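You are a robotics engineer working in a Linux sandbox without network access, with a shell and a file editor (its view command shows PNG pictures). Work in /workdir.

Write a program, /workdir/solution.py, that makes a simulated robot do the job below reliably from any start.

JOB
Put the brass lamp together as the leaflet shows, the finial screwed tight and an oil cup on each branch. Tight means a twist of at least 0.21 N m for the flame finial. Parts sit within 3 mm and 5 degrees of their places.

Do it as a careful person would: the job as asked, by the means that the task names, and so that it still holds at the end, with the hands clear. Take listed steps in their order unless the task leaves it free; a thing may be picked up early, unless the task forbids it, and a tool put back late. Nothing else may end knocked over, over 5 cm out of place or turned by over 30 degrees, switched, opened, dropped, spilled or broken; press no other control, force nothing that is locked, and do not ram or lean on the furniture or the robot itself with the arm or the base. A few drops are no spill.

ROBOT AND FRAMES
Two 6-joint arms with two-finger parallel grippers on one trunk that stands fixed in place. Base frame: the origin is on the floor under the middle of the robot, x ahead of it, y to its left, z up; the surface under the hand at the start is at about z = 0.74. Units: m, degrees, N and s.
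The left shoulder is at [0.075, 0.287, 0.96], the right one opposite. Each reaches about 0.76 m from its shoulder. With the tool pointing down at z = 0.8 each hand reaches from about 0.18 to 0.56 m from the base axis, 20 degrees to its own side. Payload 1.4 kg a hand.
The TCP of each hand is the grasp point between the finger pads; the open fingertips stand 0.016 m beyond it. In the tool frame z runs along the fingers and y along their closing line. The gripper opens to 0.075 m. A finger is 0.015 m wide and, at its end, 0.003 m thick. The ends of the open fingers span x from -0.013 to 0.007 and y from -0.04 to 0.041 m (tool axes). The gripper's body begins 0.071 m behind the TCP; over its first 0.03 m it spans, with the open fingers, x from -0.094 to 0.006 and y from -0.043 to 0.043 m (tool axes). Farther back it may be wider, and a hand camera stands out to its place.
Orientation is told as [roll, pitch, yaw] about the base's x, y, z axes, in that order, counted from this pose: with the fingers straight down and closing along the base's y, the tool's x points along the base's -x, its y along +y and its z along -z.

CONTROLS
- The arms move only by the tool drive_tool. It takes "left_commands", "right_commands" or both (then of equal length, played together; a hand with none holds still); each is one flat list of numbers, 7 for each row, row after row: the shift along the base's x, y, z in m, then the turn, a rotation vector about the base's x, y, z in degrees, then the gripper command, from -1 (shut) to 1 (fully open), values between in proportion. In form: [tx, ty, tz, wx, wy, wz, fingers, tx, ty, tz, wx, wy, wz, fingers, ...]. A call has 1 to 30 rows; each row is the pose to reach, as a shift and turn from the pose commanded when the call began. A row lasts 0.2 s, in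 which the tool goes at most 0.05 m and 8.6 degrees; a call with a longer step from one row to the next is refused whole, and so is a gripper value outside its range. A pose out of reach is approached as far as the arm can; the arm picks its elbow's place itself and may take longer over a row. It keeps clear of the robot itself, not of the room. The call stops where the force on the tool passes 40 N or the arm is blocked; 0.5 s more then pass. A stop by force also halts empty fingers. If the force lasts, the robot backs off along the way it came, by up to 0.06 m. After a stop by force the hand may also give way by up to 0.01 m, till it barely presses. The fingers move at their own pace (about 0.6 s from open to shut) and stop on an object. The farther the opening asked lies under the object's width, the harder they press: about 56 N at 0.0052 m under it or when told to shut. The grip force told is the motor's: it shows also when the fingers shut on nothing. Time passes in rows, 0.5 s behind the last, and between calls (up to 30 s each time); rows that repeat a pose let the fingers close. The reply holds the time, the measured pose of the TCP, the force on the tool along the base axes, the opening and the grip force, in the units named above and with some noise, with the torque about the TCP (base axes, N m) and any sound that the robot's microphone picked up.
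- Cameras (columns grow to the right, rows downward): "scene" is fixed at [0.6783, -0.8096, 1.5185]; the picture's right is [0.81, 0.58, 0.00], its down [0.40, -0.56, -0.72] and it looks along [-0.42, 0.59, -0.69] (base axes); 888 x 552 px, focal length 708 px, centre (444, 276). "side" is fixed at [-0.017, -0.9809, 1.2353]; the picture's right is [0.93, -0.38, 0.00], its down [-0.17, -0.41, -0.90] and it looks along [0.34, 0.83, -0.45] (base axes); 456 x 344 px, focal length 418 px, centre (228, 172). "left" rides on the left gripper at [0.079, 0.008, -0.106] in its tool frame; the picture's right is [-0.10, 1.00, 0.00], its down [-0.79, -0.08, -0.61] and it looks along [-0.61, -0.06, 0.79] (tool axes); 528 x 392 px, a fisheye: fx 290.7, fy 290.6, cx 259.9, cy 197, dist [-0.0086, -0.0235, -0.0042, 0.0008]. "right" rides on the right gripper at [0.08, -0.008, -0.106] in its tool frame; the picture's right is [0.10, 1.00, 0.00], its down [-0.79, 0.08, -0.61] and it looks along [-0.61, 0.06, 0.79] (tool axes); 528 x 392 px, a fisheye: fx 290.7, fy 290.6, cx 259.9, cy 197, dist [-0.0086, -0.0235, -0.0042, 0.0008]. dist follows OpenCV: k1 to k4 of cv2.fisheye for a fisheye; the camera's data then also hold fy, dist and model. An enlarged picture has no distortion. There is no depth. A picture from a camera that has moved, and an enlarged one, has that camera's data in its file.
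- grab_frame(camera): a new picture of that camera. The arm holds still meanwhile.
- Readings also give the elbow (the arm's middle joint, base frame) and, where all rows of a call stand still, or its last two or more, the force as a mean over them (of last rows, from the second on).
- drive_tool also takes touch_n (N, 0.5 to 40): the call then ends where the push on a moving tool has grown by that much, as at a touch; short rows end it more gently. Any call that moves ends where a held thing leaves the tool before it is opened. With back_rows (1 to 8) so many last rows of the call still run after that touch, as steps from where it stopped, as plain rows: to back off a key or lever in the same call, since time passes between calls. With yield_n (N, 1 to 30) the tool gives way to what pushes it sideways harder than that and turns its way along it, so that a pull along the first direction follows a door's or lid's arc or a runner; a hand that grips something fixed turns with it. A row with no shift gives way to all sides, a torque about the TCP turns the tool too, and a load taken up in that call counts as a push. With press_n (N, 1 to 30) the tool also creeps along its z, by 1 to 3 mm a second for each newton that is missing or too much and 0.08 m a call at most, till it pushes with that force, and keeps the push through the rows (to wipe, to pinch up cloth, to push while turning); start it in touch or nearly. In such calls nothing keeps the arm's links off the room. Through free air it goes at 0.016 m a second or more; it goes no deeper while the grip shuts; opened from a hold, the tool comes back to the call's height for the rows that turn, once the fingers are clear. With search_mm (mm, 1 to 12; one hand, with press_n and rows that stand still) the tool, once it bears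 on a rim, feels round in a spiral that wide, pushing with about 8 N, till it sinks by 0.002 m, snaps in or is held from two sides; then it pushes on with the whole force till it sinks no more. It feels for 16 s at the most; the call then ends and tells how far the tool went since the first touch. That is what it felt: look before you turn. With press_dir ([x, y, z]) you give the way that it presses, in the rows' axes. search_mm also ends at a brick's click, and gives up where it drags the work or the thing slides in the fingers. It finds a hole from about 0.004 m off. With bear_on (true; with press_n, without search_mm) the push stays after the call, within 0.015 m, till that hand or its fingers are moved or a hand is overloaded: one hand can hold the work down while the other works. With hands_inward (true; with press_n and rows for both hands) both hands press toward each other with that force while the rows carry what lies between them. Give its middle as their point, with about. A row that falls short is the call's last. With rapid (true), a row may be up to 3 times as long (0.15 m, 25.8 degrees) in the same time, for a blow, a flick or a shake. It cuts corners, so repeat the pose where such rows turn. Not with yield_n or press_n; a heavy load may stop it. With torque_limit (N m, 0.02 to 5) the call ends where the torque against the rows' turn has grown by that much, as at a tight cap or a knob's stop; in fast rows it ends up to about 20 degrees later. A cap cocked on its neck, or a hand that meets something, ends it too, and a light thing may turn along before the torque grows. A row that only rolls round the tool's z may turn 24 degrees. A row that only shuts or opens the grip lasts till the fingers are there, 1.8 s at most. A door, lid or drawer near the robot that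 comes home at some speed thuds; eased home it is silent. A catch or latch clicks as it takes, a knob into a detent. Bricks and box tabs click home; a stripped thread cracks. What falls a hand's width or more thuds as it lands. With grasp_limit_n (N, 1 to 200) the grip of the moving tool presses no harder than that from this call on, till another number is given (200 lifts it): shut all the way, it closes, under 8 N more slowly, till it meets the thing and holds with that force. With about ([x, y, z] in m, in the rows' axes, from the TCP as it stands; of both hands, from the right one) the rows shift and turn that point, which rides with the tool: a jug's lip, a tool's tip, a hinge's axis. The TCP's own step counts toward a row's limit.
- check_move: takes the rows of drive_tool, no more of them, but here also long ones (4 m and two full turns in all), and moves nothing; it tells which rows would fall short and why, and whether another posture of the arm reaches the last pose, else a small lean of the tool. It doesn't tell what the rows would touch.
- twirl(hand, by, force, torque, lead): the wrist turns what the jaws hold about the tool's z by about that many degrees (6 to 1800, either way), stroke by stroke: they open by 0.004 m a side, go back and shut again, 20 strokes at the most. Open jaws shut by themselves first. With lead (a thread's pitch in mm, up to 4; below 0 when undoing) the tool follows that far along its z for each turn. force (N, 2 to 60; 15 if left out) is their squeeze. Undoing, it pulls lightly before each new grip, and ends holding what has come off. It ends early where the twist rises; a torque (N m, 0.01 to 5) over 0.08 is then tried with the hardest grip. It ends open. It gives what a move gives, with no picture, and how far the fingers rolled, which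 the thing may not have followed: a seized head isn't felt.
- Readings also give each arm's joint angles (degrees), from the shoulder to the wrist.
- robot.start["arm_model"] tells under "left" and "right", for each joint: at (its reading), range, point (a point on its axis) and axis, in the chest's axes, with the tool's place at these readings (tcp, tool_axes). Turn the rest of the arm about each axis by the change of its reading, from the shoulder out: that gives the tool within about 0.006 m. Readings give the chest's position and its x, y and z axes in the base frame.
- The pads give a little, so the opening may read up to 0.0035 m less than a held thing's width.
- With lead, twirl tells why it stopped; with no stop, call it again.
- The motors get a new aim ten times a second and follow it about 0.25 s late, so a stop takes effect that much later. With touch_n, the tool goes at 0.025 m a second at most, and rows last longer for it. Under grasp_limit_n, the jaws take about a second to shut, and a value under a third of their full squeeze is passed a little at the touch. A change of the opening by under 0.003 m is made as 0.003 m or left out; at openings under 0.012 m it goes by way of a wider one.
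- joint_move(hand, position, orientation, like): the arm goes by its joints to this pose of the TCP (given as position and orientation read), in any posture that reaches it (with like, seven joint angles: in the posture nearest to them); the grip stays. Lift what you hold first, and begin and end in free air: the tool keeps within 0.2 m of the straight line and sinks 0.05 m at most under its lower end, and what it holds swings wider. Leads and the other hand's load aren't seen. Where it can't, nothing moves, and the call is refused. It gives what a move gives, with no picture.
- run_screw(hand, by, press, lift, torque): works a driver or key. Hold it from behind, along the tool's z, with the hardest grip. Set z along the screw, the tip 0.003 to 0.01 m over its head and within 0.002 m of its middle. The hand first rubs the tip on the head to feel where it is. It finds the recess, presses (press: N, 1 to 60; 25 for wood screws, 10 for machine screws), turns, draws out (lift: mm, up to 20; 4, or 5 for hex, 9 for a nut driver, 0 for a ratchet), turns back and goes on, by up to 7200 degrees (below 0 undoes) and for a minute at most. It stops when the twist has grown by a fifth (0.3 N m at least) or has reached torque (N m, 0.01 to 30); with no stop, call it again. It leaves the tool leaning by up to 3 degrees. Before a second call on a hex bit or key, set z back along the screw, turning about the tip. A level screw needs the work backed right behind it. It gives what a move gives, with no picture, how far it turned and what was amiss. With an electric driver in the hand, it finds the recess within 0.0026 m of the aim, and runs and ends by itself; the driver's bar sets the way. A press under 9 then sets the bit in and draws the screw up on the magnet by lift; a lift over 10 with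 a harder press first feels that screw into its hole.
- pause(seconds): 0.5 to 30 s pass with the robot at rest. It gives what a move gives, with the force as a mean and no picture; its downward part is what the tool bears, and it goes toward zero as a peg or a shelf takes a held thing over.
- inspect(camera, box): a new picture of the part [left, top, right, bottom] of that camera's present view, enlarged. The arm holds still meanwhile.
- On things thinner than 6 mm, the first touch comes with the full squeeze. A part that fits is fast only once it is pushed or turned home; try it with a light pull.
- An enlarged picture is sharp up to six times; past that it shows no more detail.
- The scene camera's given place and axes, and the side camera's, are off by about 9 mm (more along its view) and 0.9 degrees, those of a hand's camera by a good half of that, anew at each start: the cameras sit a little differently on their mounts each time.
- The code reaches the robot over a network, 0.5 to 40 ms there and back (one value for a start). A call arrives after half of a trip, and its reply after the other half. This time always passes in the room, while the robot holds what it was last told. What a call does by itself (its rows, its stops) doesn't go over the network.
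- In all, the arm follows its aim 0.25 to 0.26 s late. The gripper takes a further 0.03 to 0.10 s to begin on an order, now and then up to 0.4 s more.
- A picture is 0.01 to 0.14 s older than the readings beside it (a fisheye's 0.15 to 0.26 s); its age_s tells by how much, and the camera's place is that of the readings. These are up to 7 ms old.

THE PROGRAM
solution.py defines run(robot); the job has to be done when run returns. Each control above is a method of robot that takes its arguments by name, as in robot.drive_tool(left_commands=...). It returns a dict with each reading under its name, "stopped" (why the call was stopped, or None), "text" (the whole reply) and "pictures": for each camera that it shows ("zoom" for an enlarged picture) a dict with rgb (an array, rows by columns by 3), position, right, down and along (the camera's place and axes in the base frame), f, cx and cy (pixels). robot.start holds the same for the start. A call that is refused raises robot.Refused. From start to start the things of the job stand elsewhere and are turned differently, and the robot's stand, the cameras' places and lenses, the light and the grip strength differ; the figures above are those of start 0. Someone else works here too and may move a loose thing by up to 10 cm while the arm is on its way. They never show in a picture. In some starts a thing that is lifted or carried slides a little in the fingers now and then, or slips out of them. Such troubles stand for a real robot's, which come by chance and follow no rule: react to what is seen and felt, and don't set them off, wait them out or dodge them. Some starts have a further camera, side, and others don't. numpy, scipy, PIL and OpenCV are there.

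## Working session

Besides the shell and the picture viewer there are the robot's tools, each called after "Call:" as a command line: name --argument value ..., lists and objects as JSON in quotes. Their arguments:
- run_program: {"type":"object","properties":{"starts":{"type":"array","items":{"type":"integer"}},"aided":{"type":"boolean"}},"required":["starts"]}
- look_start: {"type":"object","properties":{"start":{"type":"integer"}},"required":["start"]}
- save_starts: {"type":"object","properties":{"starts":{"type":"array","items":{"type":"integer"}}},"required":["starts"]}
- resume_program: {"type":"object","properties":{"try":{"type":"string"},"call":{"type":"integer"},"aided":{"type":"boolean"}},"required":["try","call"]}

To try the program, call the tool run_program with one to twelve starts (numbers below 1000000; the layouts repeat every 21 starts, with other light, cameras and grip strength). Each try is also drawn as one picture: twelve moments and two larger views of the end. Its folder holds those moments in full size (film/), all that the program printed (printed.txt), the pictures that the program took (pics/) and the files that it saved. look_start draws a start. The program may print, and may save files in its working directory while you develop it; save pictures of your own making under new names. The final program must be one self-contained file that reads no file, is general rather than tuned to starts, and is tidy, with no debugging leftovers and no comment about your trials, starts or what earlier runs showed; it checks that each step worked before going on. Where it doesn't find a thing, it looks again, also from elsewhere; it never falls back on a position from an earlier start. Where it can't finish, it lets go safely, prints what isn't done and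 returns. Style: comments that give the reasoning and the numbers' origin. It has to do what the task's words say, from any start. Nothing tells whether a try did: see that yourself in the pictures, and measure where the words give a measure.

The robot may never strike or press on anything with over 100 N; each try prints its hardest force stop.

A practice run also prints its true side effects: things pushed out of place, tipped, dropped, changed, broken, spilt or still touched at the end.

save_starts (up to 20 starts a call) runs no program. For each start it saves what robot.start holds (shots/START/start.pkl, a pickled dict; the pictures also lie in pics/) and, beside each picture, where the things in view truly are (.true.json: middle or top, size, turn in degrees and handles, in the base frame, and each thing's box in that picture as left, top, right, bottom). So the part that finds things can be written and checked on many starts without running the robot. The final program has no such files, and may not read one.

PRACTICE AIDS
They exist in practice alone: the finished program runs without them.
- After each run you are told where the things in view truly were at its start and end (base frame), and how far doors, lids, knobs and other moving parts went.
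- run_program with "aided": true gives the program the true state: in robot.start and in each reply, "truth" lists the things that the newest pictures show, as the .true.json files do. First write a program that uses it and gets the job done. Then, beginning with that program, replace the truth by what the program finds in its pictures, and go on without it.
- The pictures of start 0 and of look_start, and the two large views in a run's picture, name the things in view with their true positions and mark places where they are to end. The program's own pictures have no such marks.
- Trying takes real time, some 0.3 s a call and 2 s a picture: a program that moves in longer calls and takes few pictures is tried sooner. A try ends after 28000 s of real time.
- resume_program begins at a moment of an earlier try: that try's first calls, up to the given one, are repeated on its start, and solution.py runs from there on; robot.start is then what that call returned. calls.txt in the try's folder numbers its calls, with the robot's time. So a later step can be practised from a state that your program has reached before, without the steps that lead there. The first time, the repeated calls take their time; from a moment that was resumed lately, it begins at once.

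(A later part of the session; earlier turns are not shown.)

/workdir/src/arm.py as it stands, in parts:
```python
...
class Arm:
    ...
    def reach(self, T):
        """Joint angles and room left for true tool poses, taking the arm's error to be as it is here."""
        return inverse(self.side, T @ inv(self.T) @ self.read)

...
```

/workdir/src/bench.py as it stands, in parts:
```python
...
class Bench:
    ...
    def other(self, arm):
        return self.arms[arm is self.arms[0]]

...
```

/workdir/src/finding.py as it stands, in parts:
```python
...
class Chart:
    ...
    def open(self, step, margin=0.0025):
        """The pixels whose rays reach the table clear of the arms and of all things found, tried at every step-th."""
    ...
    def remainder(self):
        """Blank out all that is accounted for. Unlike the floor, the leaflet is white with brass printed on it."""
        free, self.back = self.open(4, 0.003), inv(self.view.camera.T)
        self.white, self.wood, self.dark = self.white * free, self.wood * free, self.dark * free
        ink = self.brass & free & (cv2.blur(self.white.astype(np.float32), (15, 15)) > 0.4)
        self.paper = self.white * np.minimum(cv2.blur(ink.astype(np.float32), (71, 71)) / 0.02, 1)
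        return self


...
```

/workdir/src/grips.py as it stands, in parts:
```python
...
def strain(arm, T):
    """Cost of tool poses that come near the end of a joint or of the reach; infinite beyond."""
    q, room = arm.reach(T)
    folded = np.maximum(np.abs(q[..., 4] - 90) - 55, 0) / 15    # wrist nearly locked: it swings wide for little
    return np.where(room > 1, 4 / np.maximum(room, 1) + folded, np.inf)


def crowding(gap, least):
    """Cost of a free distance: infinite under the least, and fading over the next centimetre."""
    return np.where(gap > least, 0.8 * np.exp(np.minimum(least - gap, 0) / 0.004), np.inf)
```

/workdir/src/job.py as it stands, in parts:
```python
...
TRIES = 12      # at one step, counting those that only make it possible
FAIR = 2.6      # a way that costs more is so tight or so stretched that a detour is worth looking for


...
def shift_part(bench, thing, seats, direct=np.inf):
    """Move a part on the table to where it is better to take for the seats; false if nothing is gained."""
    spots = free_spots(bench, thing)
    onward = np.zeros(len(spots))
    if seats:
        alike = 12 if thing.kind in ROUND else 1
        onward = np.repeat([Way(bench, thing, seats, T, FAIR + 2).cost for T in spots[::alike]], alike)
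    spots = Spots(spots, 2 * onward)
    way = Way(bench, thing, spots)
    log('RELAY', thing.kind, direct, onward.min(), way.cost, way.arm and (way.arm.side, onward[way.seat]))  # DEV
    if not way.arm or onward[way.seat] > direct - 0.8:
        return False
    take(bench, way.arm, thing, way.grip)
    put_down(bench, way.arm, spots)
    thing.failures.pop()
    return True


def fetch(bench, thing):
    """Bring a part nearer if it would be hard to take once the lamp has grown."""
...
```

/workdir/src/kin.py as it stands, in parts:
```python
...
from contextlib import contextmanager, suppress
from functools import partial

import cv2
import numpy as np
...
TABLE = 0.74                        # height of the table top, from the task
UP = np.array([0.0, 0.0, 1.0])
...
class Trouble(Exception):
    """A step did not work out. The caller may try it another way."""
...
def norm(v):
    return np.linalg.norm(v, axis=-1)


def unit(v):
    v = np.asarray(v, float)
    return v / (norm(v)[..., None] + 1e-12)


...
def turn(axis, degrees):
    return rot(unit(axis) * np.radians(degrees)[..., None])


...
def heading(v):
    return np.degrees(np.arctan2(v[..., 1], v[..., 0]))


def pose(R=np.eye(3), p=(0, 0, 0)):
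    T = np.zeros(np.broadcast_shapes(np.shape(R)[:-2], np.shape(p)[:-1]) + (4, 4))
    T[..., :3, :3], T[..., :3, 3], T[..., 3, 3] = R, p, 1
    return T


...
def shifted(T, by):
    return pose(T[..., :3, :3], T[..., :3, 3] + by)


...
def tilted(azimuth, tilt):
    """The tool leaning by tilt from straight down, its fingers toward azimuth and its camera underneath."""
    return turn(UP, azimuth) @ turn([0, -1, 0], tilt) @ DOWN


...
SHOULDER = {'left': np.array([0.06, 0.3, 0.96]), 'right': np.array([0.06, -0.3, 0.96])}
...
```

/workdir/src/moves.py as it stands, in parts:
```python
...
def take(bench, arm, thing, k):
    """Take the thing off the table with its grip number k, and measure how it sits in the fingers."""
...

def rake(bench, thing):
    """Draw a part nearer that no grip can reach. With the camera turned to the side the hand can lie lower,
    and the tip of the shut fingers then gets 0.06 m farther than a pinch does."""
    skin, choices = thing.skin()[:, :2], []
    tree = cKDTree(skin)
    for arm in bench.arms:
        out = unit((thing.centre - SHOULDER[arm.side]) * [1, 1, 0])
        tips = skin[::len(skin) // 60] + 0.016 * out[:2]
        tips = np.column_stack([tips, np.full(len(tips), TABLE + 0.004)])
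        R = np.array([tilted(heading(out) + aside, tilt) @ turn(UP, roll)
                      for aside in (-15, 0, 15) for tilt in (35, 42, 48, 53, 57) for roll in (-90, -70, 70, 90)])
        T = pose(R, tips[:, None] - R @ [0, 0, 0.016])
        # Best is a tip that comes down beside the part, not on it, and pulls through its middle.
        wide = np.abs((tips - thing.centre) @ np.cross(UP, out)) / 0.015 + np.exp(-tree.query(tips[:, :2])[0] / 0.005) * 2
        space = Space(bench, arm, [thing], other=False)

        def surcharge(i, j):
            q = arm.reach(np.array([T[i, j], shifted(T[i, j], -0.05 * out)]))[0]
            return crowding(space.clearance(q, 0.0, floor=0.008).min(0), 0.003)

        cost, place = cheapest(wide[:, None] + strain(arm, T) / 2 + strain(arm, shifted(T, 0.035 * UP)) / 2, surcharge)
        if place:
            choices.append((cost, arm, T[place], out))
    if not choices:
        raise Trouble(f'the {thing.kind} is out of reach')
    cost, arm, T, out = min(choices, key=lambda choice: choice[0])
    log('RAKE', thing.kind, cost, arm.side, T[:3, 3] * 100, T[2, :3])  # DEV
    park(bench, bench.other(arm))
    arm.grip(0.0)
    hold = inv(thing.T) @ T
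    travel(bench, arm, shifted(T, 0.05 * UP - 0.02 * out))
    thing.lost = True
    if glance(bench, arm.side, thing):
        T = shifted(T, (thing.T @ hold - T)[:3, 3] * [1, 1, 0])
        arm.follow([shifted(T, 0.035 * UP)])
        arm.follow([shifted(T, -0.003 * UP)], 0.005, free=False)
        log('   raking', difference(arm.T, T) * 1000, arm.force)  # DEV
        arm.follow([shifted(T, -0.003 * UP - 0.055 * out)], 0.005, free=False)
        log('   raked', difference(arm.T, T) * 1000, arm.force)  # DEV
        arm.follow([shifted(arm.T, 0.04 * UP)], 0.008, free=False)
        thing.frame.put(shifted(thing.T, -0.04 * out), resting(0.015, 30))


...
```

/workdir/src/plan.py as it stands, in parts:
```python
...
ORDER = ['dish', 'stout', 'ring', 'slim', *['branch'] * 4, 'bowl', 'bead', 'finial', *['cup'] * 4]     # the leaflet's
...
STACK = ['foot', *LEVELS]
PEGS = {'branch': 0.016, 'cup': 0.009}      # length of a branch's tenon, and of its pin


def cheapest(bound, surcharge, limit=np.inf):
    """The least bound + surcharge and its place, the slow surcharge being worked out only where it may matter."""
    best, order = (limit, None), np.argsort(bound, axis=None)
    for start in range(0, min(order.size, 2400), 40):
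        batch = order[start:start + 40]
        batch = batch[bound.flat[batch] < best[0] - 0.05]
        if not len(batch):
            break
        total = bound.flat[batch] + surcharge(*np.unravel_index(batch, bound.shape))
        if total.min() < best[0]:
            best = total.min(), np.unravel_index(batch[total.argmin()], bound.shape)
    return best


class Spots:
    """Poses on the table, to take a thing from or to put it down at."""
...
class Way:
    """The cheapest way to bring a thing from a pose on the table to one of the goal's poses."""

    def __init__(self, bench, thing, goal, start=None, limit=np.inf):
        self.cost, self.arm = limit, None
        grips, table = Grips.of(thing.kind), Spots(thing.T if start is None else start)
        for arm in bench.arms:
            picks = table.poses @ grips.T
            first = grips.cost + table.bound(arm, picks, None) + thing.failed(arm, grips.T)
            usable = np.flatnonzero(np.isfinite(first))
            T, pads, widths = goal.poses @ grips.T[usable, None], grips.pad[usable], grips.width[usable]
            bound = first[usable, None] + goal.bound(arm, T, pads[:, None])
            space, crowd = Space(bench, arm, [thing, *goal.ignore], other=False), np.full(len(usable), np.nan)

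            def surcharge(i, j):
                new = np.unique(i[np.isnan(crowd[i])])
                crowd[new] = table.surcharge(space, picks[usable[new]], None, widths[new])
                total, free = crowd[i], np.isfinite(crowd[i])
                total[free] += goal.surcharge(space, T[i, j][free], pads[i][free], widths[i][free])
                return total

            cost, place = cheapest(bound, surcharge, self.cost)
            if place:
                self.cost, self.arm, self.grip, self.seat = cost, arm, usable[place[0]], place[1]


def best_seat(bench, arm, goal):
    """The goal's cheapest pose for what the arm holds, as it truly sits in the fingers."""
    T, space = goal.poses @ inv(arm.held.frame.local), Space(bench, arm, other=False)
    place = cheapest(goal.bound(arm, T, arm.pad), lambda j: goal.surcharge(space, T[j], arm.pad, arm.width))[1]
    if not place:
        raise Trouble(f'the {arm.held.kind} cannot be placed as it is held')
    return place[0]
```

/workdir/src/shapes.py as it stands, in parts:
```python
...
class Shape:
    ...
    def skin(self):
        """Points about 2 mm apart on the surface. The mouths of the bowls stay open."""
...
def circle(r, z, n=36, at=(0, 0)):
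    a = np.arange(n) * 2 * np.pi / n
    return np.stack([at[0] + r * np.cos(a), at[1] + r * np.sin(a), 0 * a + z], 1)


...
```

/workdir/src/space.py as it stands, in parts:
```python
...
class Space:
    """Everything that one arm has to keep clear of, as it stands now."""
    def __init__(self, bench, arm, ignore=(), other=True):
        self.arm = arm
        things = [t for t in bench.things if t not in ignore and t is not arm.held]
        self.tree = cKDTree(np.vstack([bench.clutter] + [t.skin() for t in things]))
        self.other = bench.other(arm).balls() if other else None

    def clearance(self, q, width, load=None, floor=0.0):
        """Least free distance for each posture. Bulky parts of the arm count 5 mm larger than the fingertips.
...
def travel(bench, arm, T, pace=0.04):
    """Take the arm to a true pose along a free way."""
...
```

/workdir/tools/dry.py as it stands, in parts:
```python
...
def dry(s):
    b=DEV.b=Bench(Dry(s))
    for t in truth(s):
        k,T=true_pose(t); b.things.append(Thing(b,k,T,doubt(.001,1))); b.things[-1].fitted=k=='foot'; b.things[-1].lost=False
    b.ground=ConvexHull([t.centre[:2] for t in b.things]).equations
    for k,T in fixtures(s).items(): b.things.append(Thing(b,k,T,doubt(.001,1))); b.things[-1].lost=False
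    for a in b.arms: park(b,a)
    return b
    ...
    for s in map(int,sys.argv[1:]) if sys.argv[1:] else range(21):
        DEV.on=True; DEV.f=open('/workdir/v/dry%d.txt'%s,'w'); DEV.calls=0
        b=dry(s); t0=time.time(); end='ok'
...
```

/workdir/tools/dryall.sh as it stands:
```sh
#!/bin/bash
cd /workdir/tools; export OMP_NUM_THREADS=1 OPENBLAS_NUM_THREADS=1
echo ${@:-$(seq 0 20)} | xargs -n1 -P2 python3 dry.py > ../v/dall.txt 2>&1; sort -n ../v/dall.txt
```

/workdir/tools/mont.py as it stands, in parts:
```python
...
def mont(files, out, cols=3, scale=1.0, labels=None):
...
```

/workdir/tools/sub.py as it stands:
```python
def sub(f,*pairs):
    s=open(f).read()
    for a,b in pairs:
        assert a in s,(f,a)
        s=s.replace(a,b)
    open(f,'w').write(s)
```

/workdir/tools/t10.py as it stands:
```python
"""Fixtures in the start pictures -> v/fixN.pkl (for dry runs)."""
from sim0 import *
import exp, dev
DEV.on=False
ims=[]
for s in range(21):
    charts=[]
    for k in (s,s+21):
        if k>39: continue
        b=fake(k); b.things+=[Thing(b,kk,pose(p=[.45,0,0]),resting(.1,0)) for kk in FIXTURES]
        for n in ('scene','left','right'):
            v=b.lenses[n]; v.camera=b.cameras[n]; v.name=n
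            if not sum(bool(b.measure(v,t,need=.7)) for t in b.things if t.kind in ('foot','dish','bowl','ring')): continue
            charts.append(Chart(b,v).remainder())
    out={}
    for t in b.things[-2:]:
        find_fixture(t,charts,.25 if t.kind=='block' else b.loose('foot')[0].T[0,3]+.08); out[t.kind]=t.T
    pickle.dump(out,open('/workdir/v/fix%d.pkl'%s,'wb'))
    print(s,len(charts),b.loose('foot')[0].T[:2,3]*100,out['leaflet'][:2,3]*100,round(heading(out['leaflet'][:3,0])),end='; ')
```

```bash
cd /workdir/src; PYTHONPATH=../tools python3 - <<'E'
from sub import sub
sub('space.py',("[t.skin() for t in things]))","[t.skin() for t in things]), balanced_tree=False, compact_nodes=False)"))
s=open('plan.py').read()
a=s.index("            space, crowd = Space("); b=s.index("def best_seat")
s=s[:a]+'''            space = Space(bench, arm, [thing, *goal.ignore], other=False)
            order = np.argsort(bound.min(1, initial=np.inf))[:most]
            for batch in np.split(order, range(40, len(order), 40)):
                batch = batch[bound[batch].min(1, initial=np.inf) < self.cost - 0.05]
                if not len(batch):
                    break
                crowd = table.surcharge(space, picks[usable[batch]], None, widths[batch])
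                cost, place = cheapest(bound[batch] + crowd[:, None], lambda i, j: goal.surcharge(
                    space, T[batch[i], j], pads[batch[i]], widths[batch[i]]), self.cost, 240)
                if place:
                    self.cost, self.arm, self.grip, self.seat = cost, arm, usable[batch[place[0]]], place[1]


'''+s[b:]
open('plan.py','w').write(s)
sub('plan.py',("start=None, limit=np.inf):","start=None, limit=np.inf, most=1200):"),
("def cheapest(bound, surcharge, limit=np.inf):","def cheapest(bound, surcharge, limit=np.inf, most=2400):"),("min(order.size, 2400)","min(order.size, most)"))
sub('job.py',("T, FAIR + 2).cost","T, FAIR + 2, 120).cost"))
s=open('moves.py').read()
a=s.index("    skin, choices = thing.skin()[:, :2], []"); b=s.index("    log('RAKE'")
s=s[:a]+'''    skin, choices = thing.skin()[:, :2], []
    tree, others = cKDTree(skin), np.vstack([other.skin() for other in bench.things if other is not thing])
    others = cKDTree(others[others[:, 2] < TABLE + 0.03, :2])
    for arm, veer in product(bench.arms, (0, -35, 35, -65, 65)):
        radial = unit((thing.centre - SHOULDER[arm.side]) * [1, 1, 0])
        out = turn(UP, veer) @ radial
        # The part is to stop 0.03 m short of other things, so that fingers still get round it.
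        room = [others.query(skin[::10] - way * out[:2])[0].min() for way in np.arange(0, 0.045, 0.005)]
        length = 0.01 + 0.005 * np.argmin(np.r_[np.greater(room, min(0.03, room[0] - 0.002)), False])
        tips = skin[::len(skin) // 60] + 0.016 * out[:2]
        tips = np.column_stack([tips, np.full(len(tips), TABLE + 0.004)])
        R = np.array([tilted(heading(radial) + aside, tilt) @ turn(UP, roll)
                      for aside in (-15, 0, 15) for tilt in (35, 42, 48, 53, 57) for roll in (-90, -70, 70, 90)])
        T = pose(R, tips[:, None] - R @ [0, 0, 0.016])
        # Best is a tip that comes down beside the part, not on it, and pulls through its middle.
        wide = np.abs((tips - thing.centre) @ np.cross(UP, out)) / 0.015 + np.exp(-tree.query(tips[:, :2])[0] / 0.005) * 2
        space = Space(bench, arm, [thing], other=False)

        def surcharge(i, j):
            q = arm.reach(np.array([T[i, j], shifted(T[i, j], -length * out)]))[0]
            return crowding(space.clearance(q, 0.0, floor=0.008).min(0), 0.003)

        bound = wide[:, None] + sum(strain(arm, shifted(T, by)) for by in (0, 0.035 * UP, -length * out)) / 3
        cost, place = cheapest(bound, surcharge, most=400)
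        if place and length > 0.02:
            choices.append((cost - 60 * (length - 0.01) * out @ radial, arm, T[place], out, length))
    if not choices:
        raise Trouble(f'the {thing.kind} is out of reach')
    cost, arm, T, out, length = min(choices, key=lambda choice: choice[0])
'''+s[b:]
open('moves.py','w').write(s)
sub('moves.py',("-0.003 * UP - 0.055 * out)","-0.003 * UP - length * out)"),("shifted(thing.T, -0.04 * out)","shifted(thing.T, (0.012 - length) * out)"),
("T[:3, 3] * 100, T[2, :3])","T[:3, 3] * 100, T[2, :3], out, length * 1000)"),("travel(bench, arm, shifted(T, 0.05 * UP - 0.02 * out))","travel(bench, arm, shifted(T, 0.05 * UP - 0.02 * unit((T[:3, 3] - SHOULDER[arm.side]) * [1, 1, 0])))"))
sub('kin.py',("from functools import partial\n","from functools import partial\nfrom itertools import product\n"))
E
cd ../tools; timeout 570 ./dryall.sh 1 3 2 4 7 15 | cut -c1-330
```

```text
1 42s 351 ok R(cu 0.0) R(fi 0.0) rake di0.9 st0.4 ri0.9 sl0.4 br2.3 br2.8@-20 fork br2.2 br2.5 brinf R(br 1.1) br2.1@-80 fork br1.3 bo0.3 be1.2 fi2.4 cu0.2 cu0.2 cu0.5 cu0.6
2 202s 349 LEFT fitting a cup R(cu 0.0) R(cu 0.0) [the cup is out of] R(cu 0.0) [the cup is out of] R(cu 0.0) [the cup is out of] R(cu 0.0) [the cup is out of] R(cu 0.0) [the cup is out of] R(cu 0.0) [the cup is out of] di0.9 st0.4 ri0.9 sl0.3 br2.2 br2.9 R(br 1.0) R(br 1.0) R(br 1.0) br2.9@-40 fork br2.3 br3.6@-60 R(br 1.0) for
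3 142s 351 ok di0.8 st0.5 ri0.9 sl0.3 br1.1 br2.7 R(br 1.0) R(br 1.0) R(br 1.0) br3.4@-40 R(br 1.0) R(br 1.0) fork br2.8 R(br 1.0) R(br 1.0) brinf R(br 1.0) br3.3@-100 fork br2.4 bo0.3 be1.1 fi3.1 R(fi 1.0) fi1.1 cu0.2 cu0.2 cu0.3 cu0.5
4 36s 357 ok R(br 0.0) rake R(br 0.0) rake R(br 0.0) rake R(br 0.0) di0.8 st0.4 ri0.9 sl0.4 br0.9 br2.4 br2.8@40 fork br2.1 br3.4@120 fork br2.4 bo0.3 be1.2 fiinf R(fi 1.0) fi1.0 cu0.2 cu0.2 cu0.3 cu0.6
7 151s 352 ok R(br 0.0) rake R(br 0.0) rake di0.8 st0.3 ri0.9 sl0.4 br2.3 br3.3 R(br 1.1) br2.7 R(br 1.1) R(br 1.1) R(br 1.1) br3.7@140 R(br 1.1) R(br 1.1) fork br2.7 R(br 1.0) R(br 1.1) br4.2@40 R(br 1.0) br2.3 bo0.3 be1.1 fi1.2 cu0.2 cu0.2 cu0.4 cu1.3
15 64s 417 ok R(br 0.0) rake R(br 0.0) R(br 0.0) rake R(br 0.0) rake R(br 0.0) rake R(br 0.0) rake R(br 0.0) di0.9 st0.4 ri0.9 sl0.4 br2.4 br3.1 R(br 1.0) br3.0@60 fork br2.2 br3.4@120 fork br2.4 brinf R(br 1.0) br3.0@60 fork br2.2 bo0.3 be1.1 fi1.0 cu0.2 cu0.2 cu0.2 cu2.5
```

```bash
cd /workdir/src; PYTHONPATH=../tools python3 - <<'E'
from sub import sub
sub('finding.py',("/ 0.02, 1)\n","/ 0.02, 1)\n        self.paper -= 0.7 * (free & ~self.white & ~self.brass)\n"))
E
cd ../tools; OMP_NUM_THREADS=1 python3 t10.py 2>&1 | sed 's/array//g'; echo; timeout 480 ./dryall.sh 2 17 18 20 19 | cut -c1-330
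```

```text
0 6 [ 29.4 -11.2] [57.3 16.3] 4; 1 6 [50.1  3.9] [78.8 16.3] 9; 2 6 [45.   9.1] [68.2 31.5] 0; 3 6 [ 38.8 -10.5] [67.4  2.9] -1; 4 6 [48.5  4.2] [79.8 18.3] 4; 5 6 [52.8  6.6] [71.7 30.2] 6; 6 6 [ 45.1 -10.9] [76.   6.1] 2; 7 6 [45.1  4.7] [69.5 19.9] -2; 8 6 [48.6 -2.7] [73.7 11.4] 2; 9 6 [ 35.  -10.9] [63.  7.] -7; 10 6 [49.9 -4.3] [73.8 19.1] -2; 11 6 [45.6  3.4] [71.3 29.6] -11; 12 6 [45.1  1.4] [76.  18.3] 0; 13 6 [49.  -4.2] [73.5 17.5] 3; 14 6 [45. -1.] [74.1 10.4] 9; 15 6 [45.   9.1] [70.3 35.4] -4; 16 6 [ 45.  -10.9] [72.8  5.3] -8; 17 6 [52.6  1. ] [75.  19.4] -2; 18 6 [49.7  4.7] [78.  15.5] 3; 19 3 [ 45.  -28.9] [ 67.7 -16.6] -1; 20 3 [47.8 -5.2] [73.8 10. ] -6; 
2 105s 344 ok R(cu 0.0) di0.9 st0.4 ri0.9 sl0.3 br2.2 br2.9 R(br 1.0) R(br 1.0) R(br 1.0) br2.9@-40 fork br2.3 br3.6@-60 R(br 1.0) fork br2.9 R(br 1.1) bo0.3 be1.2 fi1.6 cu0.2 cu0.2 cu0.3 cu4.0 R(cu 0.4) cu0.4
17 174s 205 LEFT fitting a branch R(br 0.0) rake R(br 0.0) [the branch is out of] R(br 0.0) [the branch is out of] R(br 0.0) [the branch is out of] R(br 0.0) [the branch is out of] R(br 0.0) [the branch is out of] di0.8 st0.4 ri0.9 sl0.3 br2.1 br2.2 br2.9@80 fork br2.0 brinf R(br 1.1) [the branch is out of] brinf R(br 1.1) [the 
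18 157s 450 ok R(br 0.0) rake R(br 0.0) rake R(br 0.0) rake R(br 0.0) rake R(br 0.0) rake R(br 0.0) [the branch is out of] R(br 0.0) [the branch is out of] di0.8 st0.3 ri0.9 sl0.3 br2.8 R(br 1.1) R(br 1.1) br1.1 br3.7@100 R(br 1.1) R(br 1.1) R(br 1.1) fork br2.8 R(br 1.1) R(br 1.1) br1.3 brinf R(br 1.1) br3.0@-80 fork br2.2 brin
19 109s 387 ok di0.9 st0.4 ri0.9 sl0.3 br1.1 [no free way for the] br1.7 br2.6 R(br 0.9) R(br 0.9) R(br 0.9) br2.8 R(br 0.9) br2.0 br4.1@-140 R(br 0.9) br3.0@-40 fork br2.4 bo0.4 be1.1 fiinf R(fi 1.0) fi1.0 cu0.2 cu0.4 cu0.6 cu1.5
20 101s 346 ok R(cu 0.0) R(br 0.0) rake R(br 0.0) rake di0.8 st0.3 ri0.9 sl0.4 br1.8 br2.8 R(br 1.1) R(br 1.1) R(br 1.1) br2.8 R(br 1.1) R(br 1.1) br6.4@-160 R(br 1.1) br3.4@80 fork br2.5 bo0.3 be1.1 fi1.1 cu0.2 cu0.2 cu0.3 cu1.7
```

```bash
cd /workdir; for s in 17 18; do grep -E "fetch branch|RAKE|RELAY|TROUBLE" v/dry$s.txt | head -22| cut -c1-140; echo; done; cd tools; cat > t9.py <<'E'
from dry import *
ims=[]
for s in (17,18,7,4,15,20):
    b=dry(s); im=np.full((560,640,3),255,np.uint8)
    def P(X): return np.rint(np.c_[(0.45-X[:,1])*800,(0.9-X[:,0])*800]).astype(int)
    for t in b.things:
        X=t.skin(); X=X[X[:,2]<.84]
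        for p,z in zip(P(X),X[:,2]): cv2.circle(im,tuple(p),1,(0,140,200) if t.kind not in FIXTURES else (90,90,90) if z<.77 else (200,200,200),-1)
    for a in SIDES: cv2.circle(im,tuple(P(SHOULDER[a][None])[0]),int(.64*800),(255,0,0),1)
    ims.append(im)
mont(ims,'/workdir/v/p.png',3,.8)
E
python3 t9.py
```

```text
   2 fetch branch 1.95
   2 fetch branch 0.41
   2 fetch branch inf
   2 RELAY branch inf 0.0 inf None
   2 RAKE branch -1.66 right [65.9 -1.7 75.5] [-0.3  0.7 -0.7] [0.9 0.4 0. ] 55.0
   8 fetch branch inf
   8 RELAY branch inf 0.0 inf None
   8 TROUBLE the branch is out of reach
  14 fetch branch inf
  14 RELAY branch inf 0.0 inf None
  14 TROUBLE the branch is out of reach
  16 fetch branch inf
  16 RELAY branch inf 0.0 inf None
  16 TROUBLE the branch is out of reach
  18 fetch branch inf
  18 RELAY branch inf 0.0 inf None
  18 TROUBLE the branch is out of reach
  20 fetch branch inf
  20 RELAY branch inf 0.0 inf None
  20 TROUBLE the branch is out of reach
  22 fetch branch 1.73
 178 RELAY branch inf 1.11 inf None

   2 fetch branch 1.32
   2 fetch branch 2.17
   2 fetch branch inf
   2 RELAY branch inf 0.0 inf None
   2 RAKE branch -2.09 right [ 75.3 -14.1  75.4] [-0.   0.8 -0.6] [1.  0.2 0. ] 55.0
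   8 fetch branch 1.68
   8 fetch branch inf
   8 RELAY branch inf 0.0 inf None
   8 RAKE branch -0.49 right [70.8 -7.  75.5] [-0.3 -0.7 -0.7] [0.6 0.8 0. ] 40.0
  15 fetch branch inf
  15 RELAY branch inf 0.0 inf None
  15 RAKE branch -0.45 right [ 73.2 -10.6  75.3] [-0.3 -0.8 -0.5] [ 0.7 -0.7  0. ] 55.0
  21 fetch branch inf
  21 RELAY branch inf 0.0 inf None
  21 RAKE branch -0.94 right [71.1 -5.4 75.4] [-0.3 -0.8 -0.6] [ 1.  -0.2  0. ] 40.0
  27 fetch branch inf
  27 RELAY branch inf 0.0 inf None
  27 RAKE branch 0.02 right [67.8 -6.3 75.4] [-0.3 -0.8 -0.6] [ 0.8 -0.7  0. ] 30.0
  33 fetch branch inf
  33 RELAY branch inf 0.0 inf None
  33 TROUBLE the branch is out of reach
  36 fetch branch inf
```

View /workdir/v/p.png

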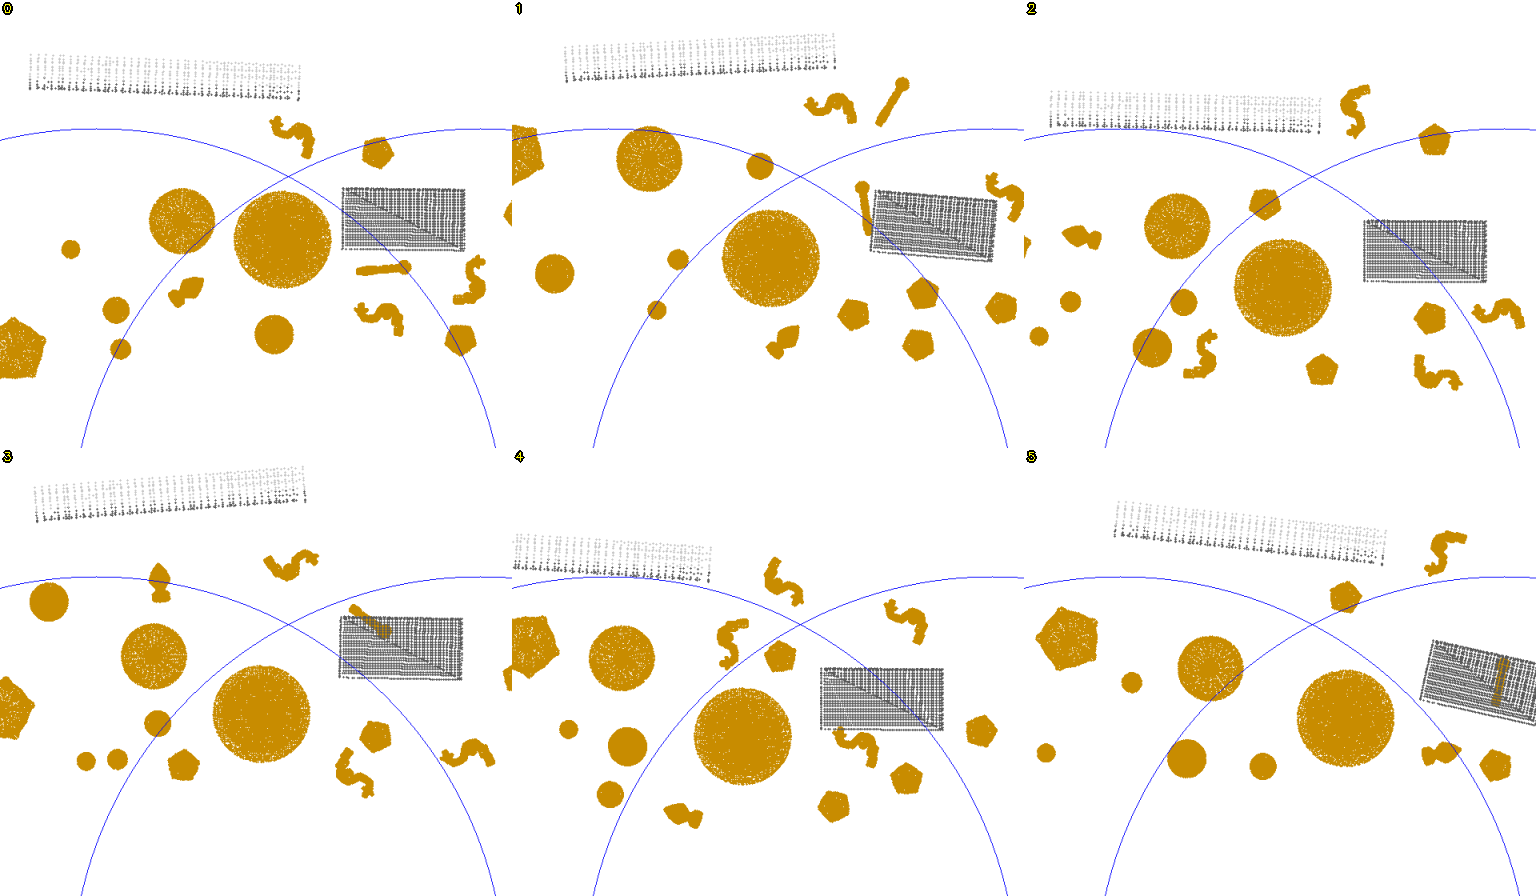

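```bash
cd /workdir/src; PYTHONPATH=../tools python3 - <<'E'
from sub import sub
s=open('moves.py').read()
a=s.index("def rake(bench, thing):"); b=s.index("    log('RAKE'")
s=s[:a]+'''def rake_strokes(bench, thing, out, length):
    """The cost, the arm and the first pose of each arm's best stroke that pushes a part against a direction."""
    skin = thing.skin()[:, :2]
    tips = skin[::len(skin) // 60] + 0.016 * out[:2]
    tips = np.column_stack([tips, np.full(len(tips), TABLE + 0.004)])
    # Best is a tip that comes down beside the part, not on it, and pushes through its middle.
    wide = np.abs((tips - thing.centre) @ np.cross(UP, out)) / 0.015 + np.exp(-cKDTree(skin).query(tips[:, :2])[0] / 0.005) * 2
    wide += 3 * ((tips - thing.centre) @ out < 0)
    for arm in bench.arms:
        R = np.array([tilted(heading(thing.centre - SHOULDER[arm.side]) + aside, tilt) @ turn(UP, roll)
                      for aside in (-15, 0, 15) for tilt in (35, 42, 48, 53, 57) for roll in (-90, -70, 70, 90)])
        T, space = pose(R, tips[:, None] - R @ [0, 0, 0.016]), Space(bench, arm, [thing], other=False)

        def surcharge(i, j):
            q = arm.reach(np.array([shifted(T[i, j], -length * share * out) for share in (0, 0.5, 1)]))[0]
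            return crowding(space.clearance(q, 0.0, floor=0.008).min(0), 0.003)

        bound = wide[:, None] + sum(strain(arm, shifted(T, by)) for by in (0, 0.035 * UP, -length * out)) / 3
        cost, place = cheapest(bound, surcharge, 3, 400)
        if place:
            yield cost, arm, T[place]


def best_rake(bench, thing):
    """A stroke toward the nearest place, down a free lane, at which the part would be fair to take."""
    skin, others = thing.skin()[::10, :2], np.vstack([other.skin() for other in bench.things if other is not thing])
    others = cKDTree(others[others[:, 2] < TABLE + 0.03, :2])
    shifts = np.vstack([circle(r, 0, 24) for r in (0.03, 0.05, 0.07, 0.1, 0.13, 0.16)])
    far = np.min([norm((thing.centre + shifts - shoulder)[:, :2]) for shoulder in SHOULDER.values()], 0)
    for shift in shifts[np.argsort(norm(shifts) + 2 * np.maximum(far, 0.6))[:np.sum(far < 0.67)]]:
        room = others.query(skin + np.linspace(0, 1, 12)[:, None, None] * shift[:2])[0].min(1)
        there, length = shifted(thing.T, shift), min(norm(shift), 0.06) + 0.012
        if room.min() > min(0.012, room[0] - 0.002) and Way(bench, thing, Spots(there[None]), there, FAIR + 0.6, 200).arm:
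            strokes = list(rake_strokes(bench, thing, -unit(shift), length))
            if strokes:
                return *min(strokes, key=lambda stroke: stroke[0]), -unit(shift), length
    raise Trouble(f'the {thing.kind} is out of reach')


def rake(bench, thing):
    """Draw a part nearer that no grip can reach. With the camera turned to the side the hand can lie lower,
    and the tip of the shut fingers then gets 0.06 m farther than a pinch does."""
    cost, arm, T, out, length = best_rake(bench, thing)
'''+s[b:]
open('moves.py','w').write(s)
sub('job.py',("FAIR = 2.6      # a way that costs more is so tight or so stretched that a detour is worth looking for\n",""))
sub('plan.py',("# length of a branch's tenon, and of its pin\n","# length of a branch's tenon, and of its pin\nFAIR = 2.6      # a way that costs more is so tight or so stretched that a detour is worth looking for\n"))
E
cd ../tools; cat > t9.py <<'E'
from dry import *
for s in map(int,sys.argv[1:]):
    DEV.on=True; DEV.f=open('/workdir/v/dry%d.txt'%s,'w'); b=dry(s); t0=time.time()
    for t in b.things:
        if t.kind in ORDER: fetch(b,t)
    out=[]
    for l in open('/workdir/v/dry%d.txt'%s):
        w=l.split()[1:]
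        if w[0]=='fetch' and float(w[2])>2.5: out.append(w[1][:2]+w[2])
        elif w[0]=='put': out.append('put')
        elif w[0]=='RAKE': out.append('rake(%s %s %s)'%(w[2],w[3],l[l.rindex('['):].strip()))
        elif w[0]=='TROUBLE': out.append('['+' '.join(w[1:7])+']')
    print(s,'%ds'%(time.time()-t0),' '.join(out)[:400],flush=True)
E
export OMP_NUM_THREADS=1; echo 17 18 15 4 7 20 1 2 | xargs -n4 -P2 python3 t9.py
```

```text
7 12s brinf rake(1.5 right [ 1.   0.3 -0. ] 72.0) brinf rake(0.64 right [ 1. -0. -0.] 62.0)
17 13s brinf rake(0.92 right [ 0.5 -0.9 -0. ] 72.0) brinf rake(1.35 left [ 0.5 -0.9 -0. ] 72.0) brinf put
20 1s cu4.94 put brinf rake(0.56 right [ 1.   0.3 -0. ] 72.0) br4.99 put
1 2s cuinf put fiinf rake(0.42 right [ 1.   0.3 -0. ] 62.0)
2 1s cu5.2 put br3.08 cu3.28
18 4s brinf rake(1.1 right [ 0.9  0.5 -0. ] 72.0) brinf rake(0.45 right [ 0.7  0.7 -0. ] 62.0) brinf [the branch is out of reach] brinf [the branch is out of reach] brinf [the branch is out of reach] brinf [the branch is out of reach] brinf [the branch is out of reach] brinf [the branch is out of reach]
15 2s br3.45 brinf rake(0.93 right [ 0.5 -0.9 -0. ] 42.0) cu3.24 brinf put brinf rake(1.42 right [ 0.7  0.7 -0. ] 72.0) br3.47
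4 1s brinf rake(1.98 left [ 0.9 -0.5 -0. ] 72.0) brinf rake(0.86 left [ 0.9 -0.5 -0. ] 72.0) brinf put
```

```bash
cd /workdir; ls; wc -l src/*.py; cat solution.py
```

```text
pics
runs
shots
solution.py
src
start0
tools
v
   205 src/arm.py
    46 src/arm0.py
    95 src/belief.py
   195 src/bench.py
    35 src/dev.py
    14 src/dims.py
   180 src/edges.py
    63 src/exp.py
   285 src/finding.py
   251 src/fit.py
    83 src/grips.py
   248 src/job.py
   145 src/kin.py
    79 src/models.py
   385 src/moves.py
   125 src/plan.py
   193 src/shapes.py
   118 src/space.py
   202 src/turns.py
    44 src/view.py
  2991 total
import os; os.environ['OMP_NUM_THREADS']=os.environ['OPENBLAS_NUM_THREADS']='1'
import sys; sys.path.insert(0,'/workdir/src')
from exp import *
cv2.setNumThreads(1)
@guarded
def run(robot):
    DEV.dump=1
    b=Bench(Counted(robot))
    try: get_ready(b)
    finally: audit(b); v=b.snap("scene"); keep(b,v)
```

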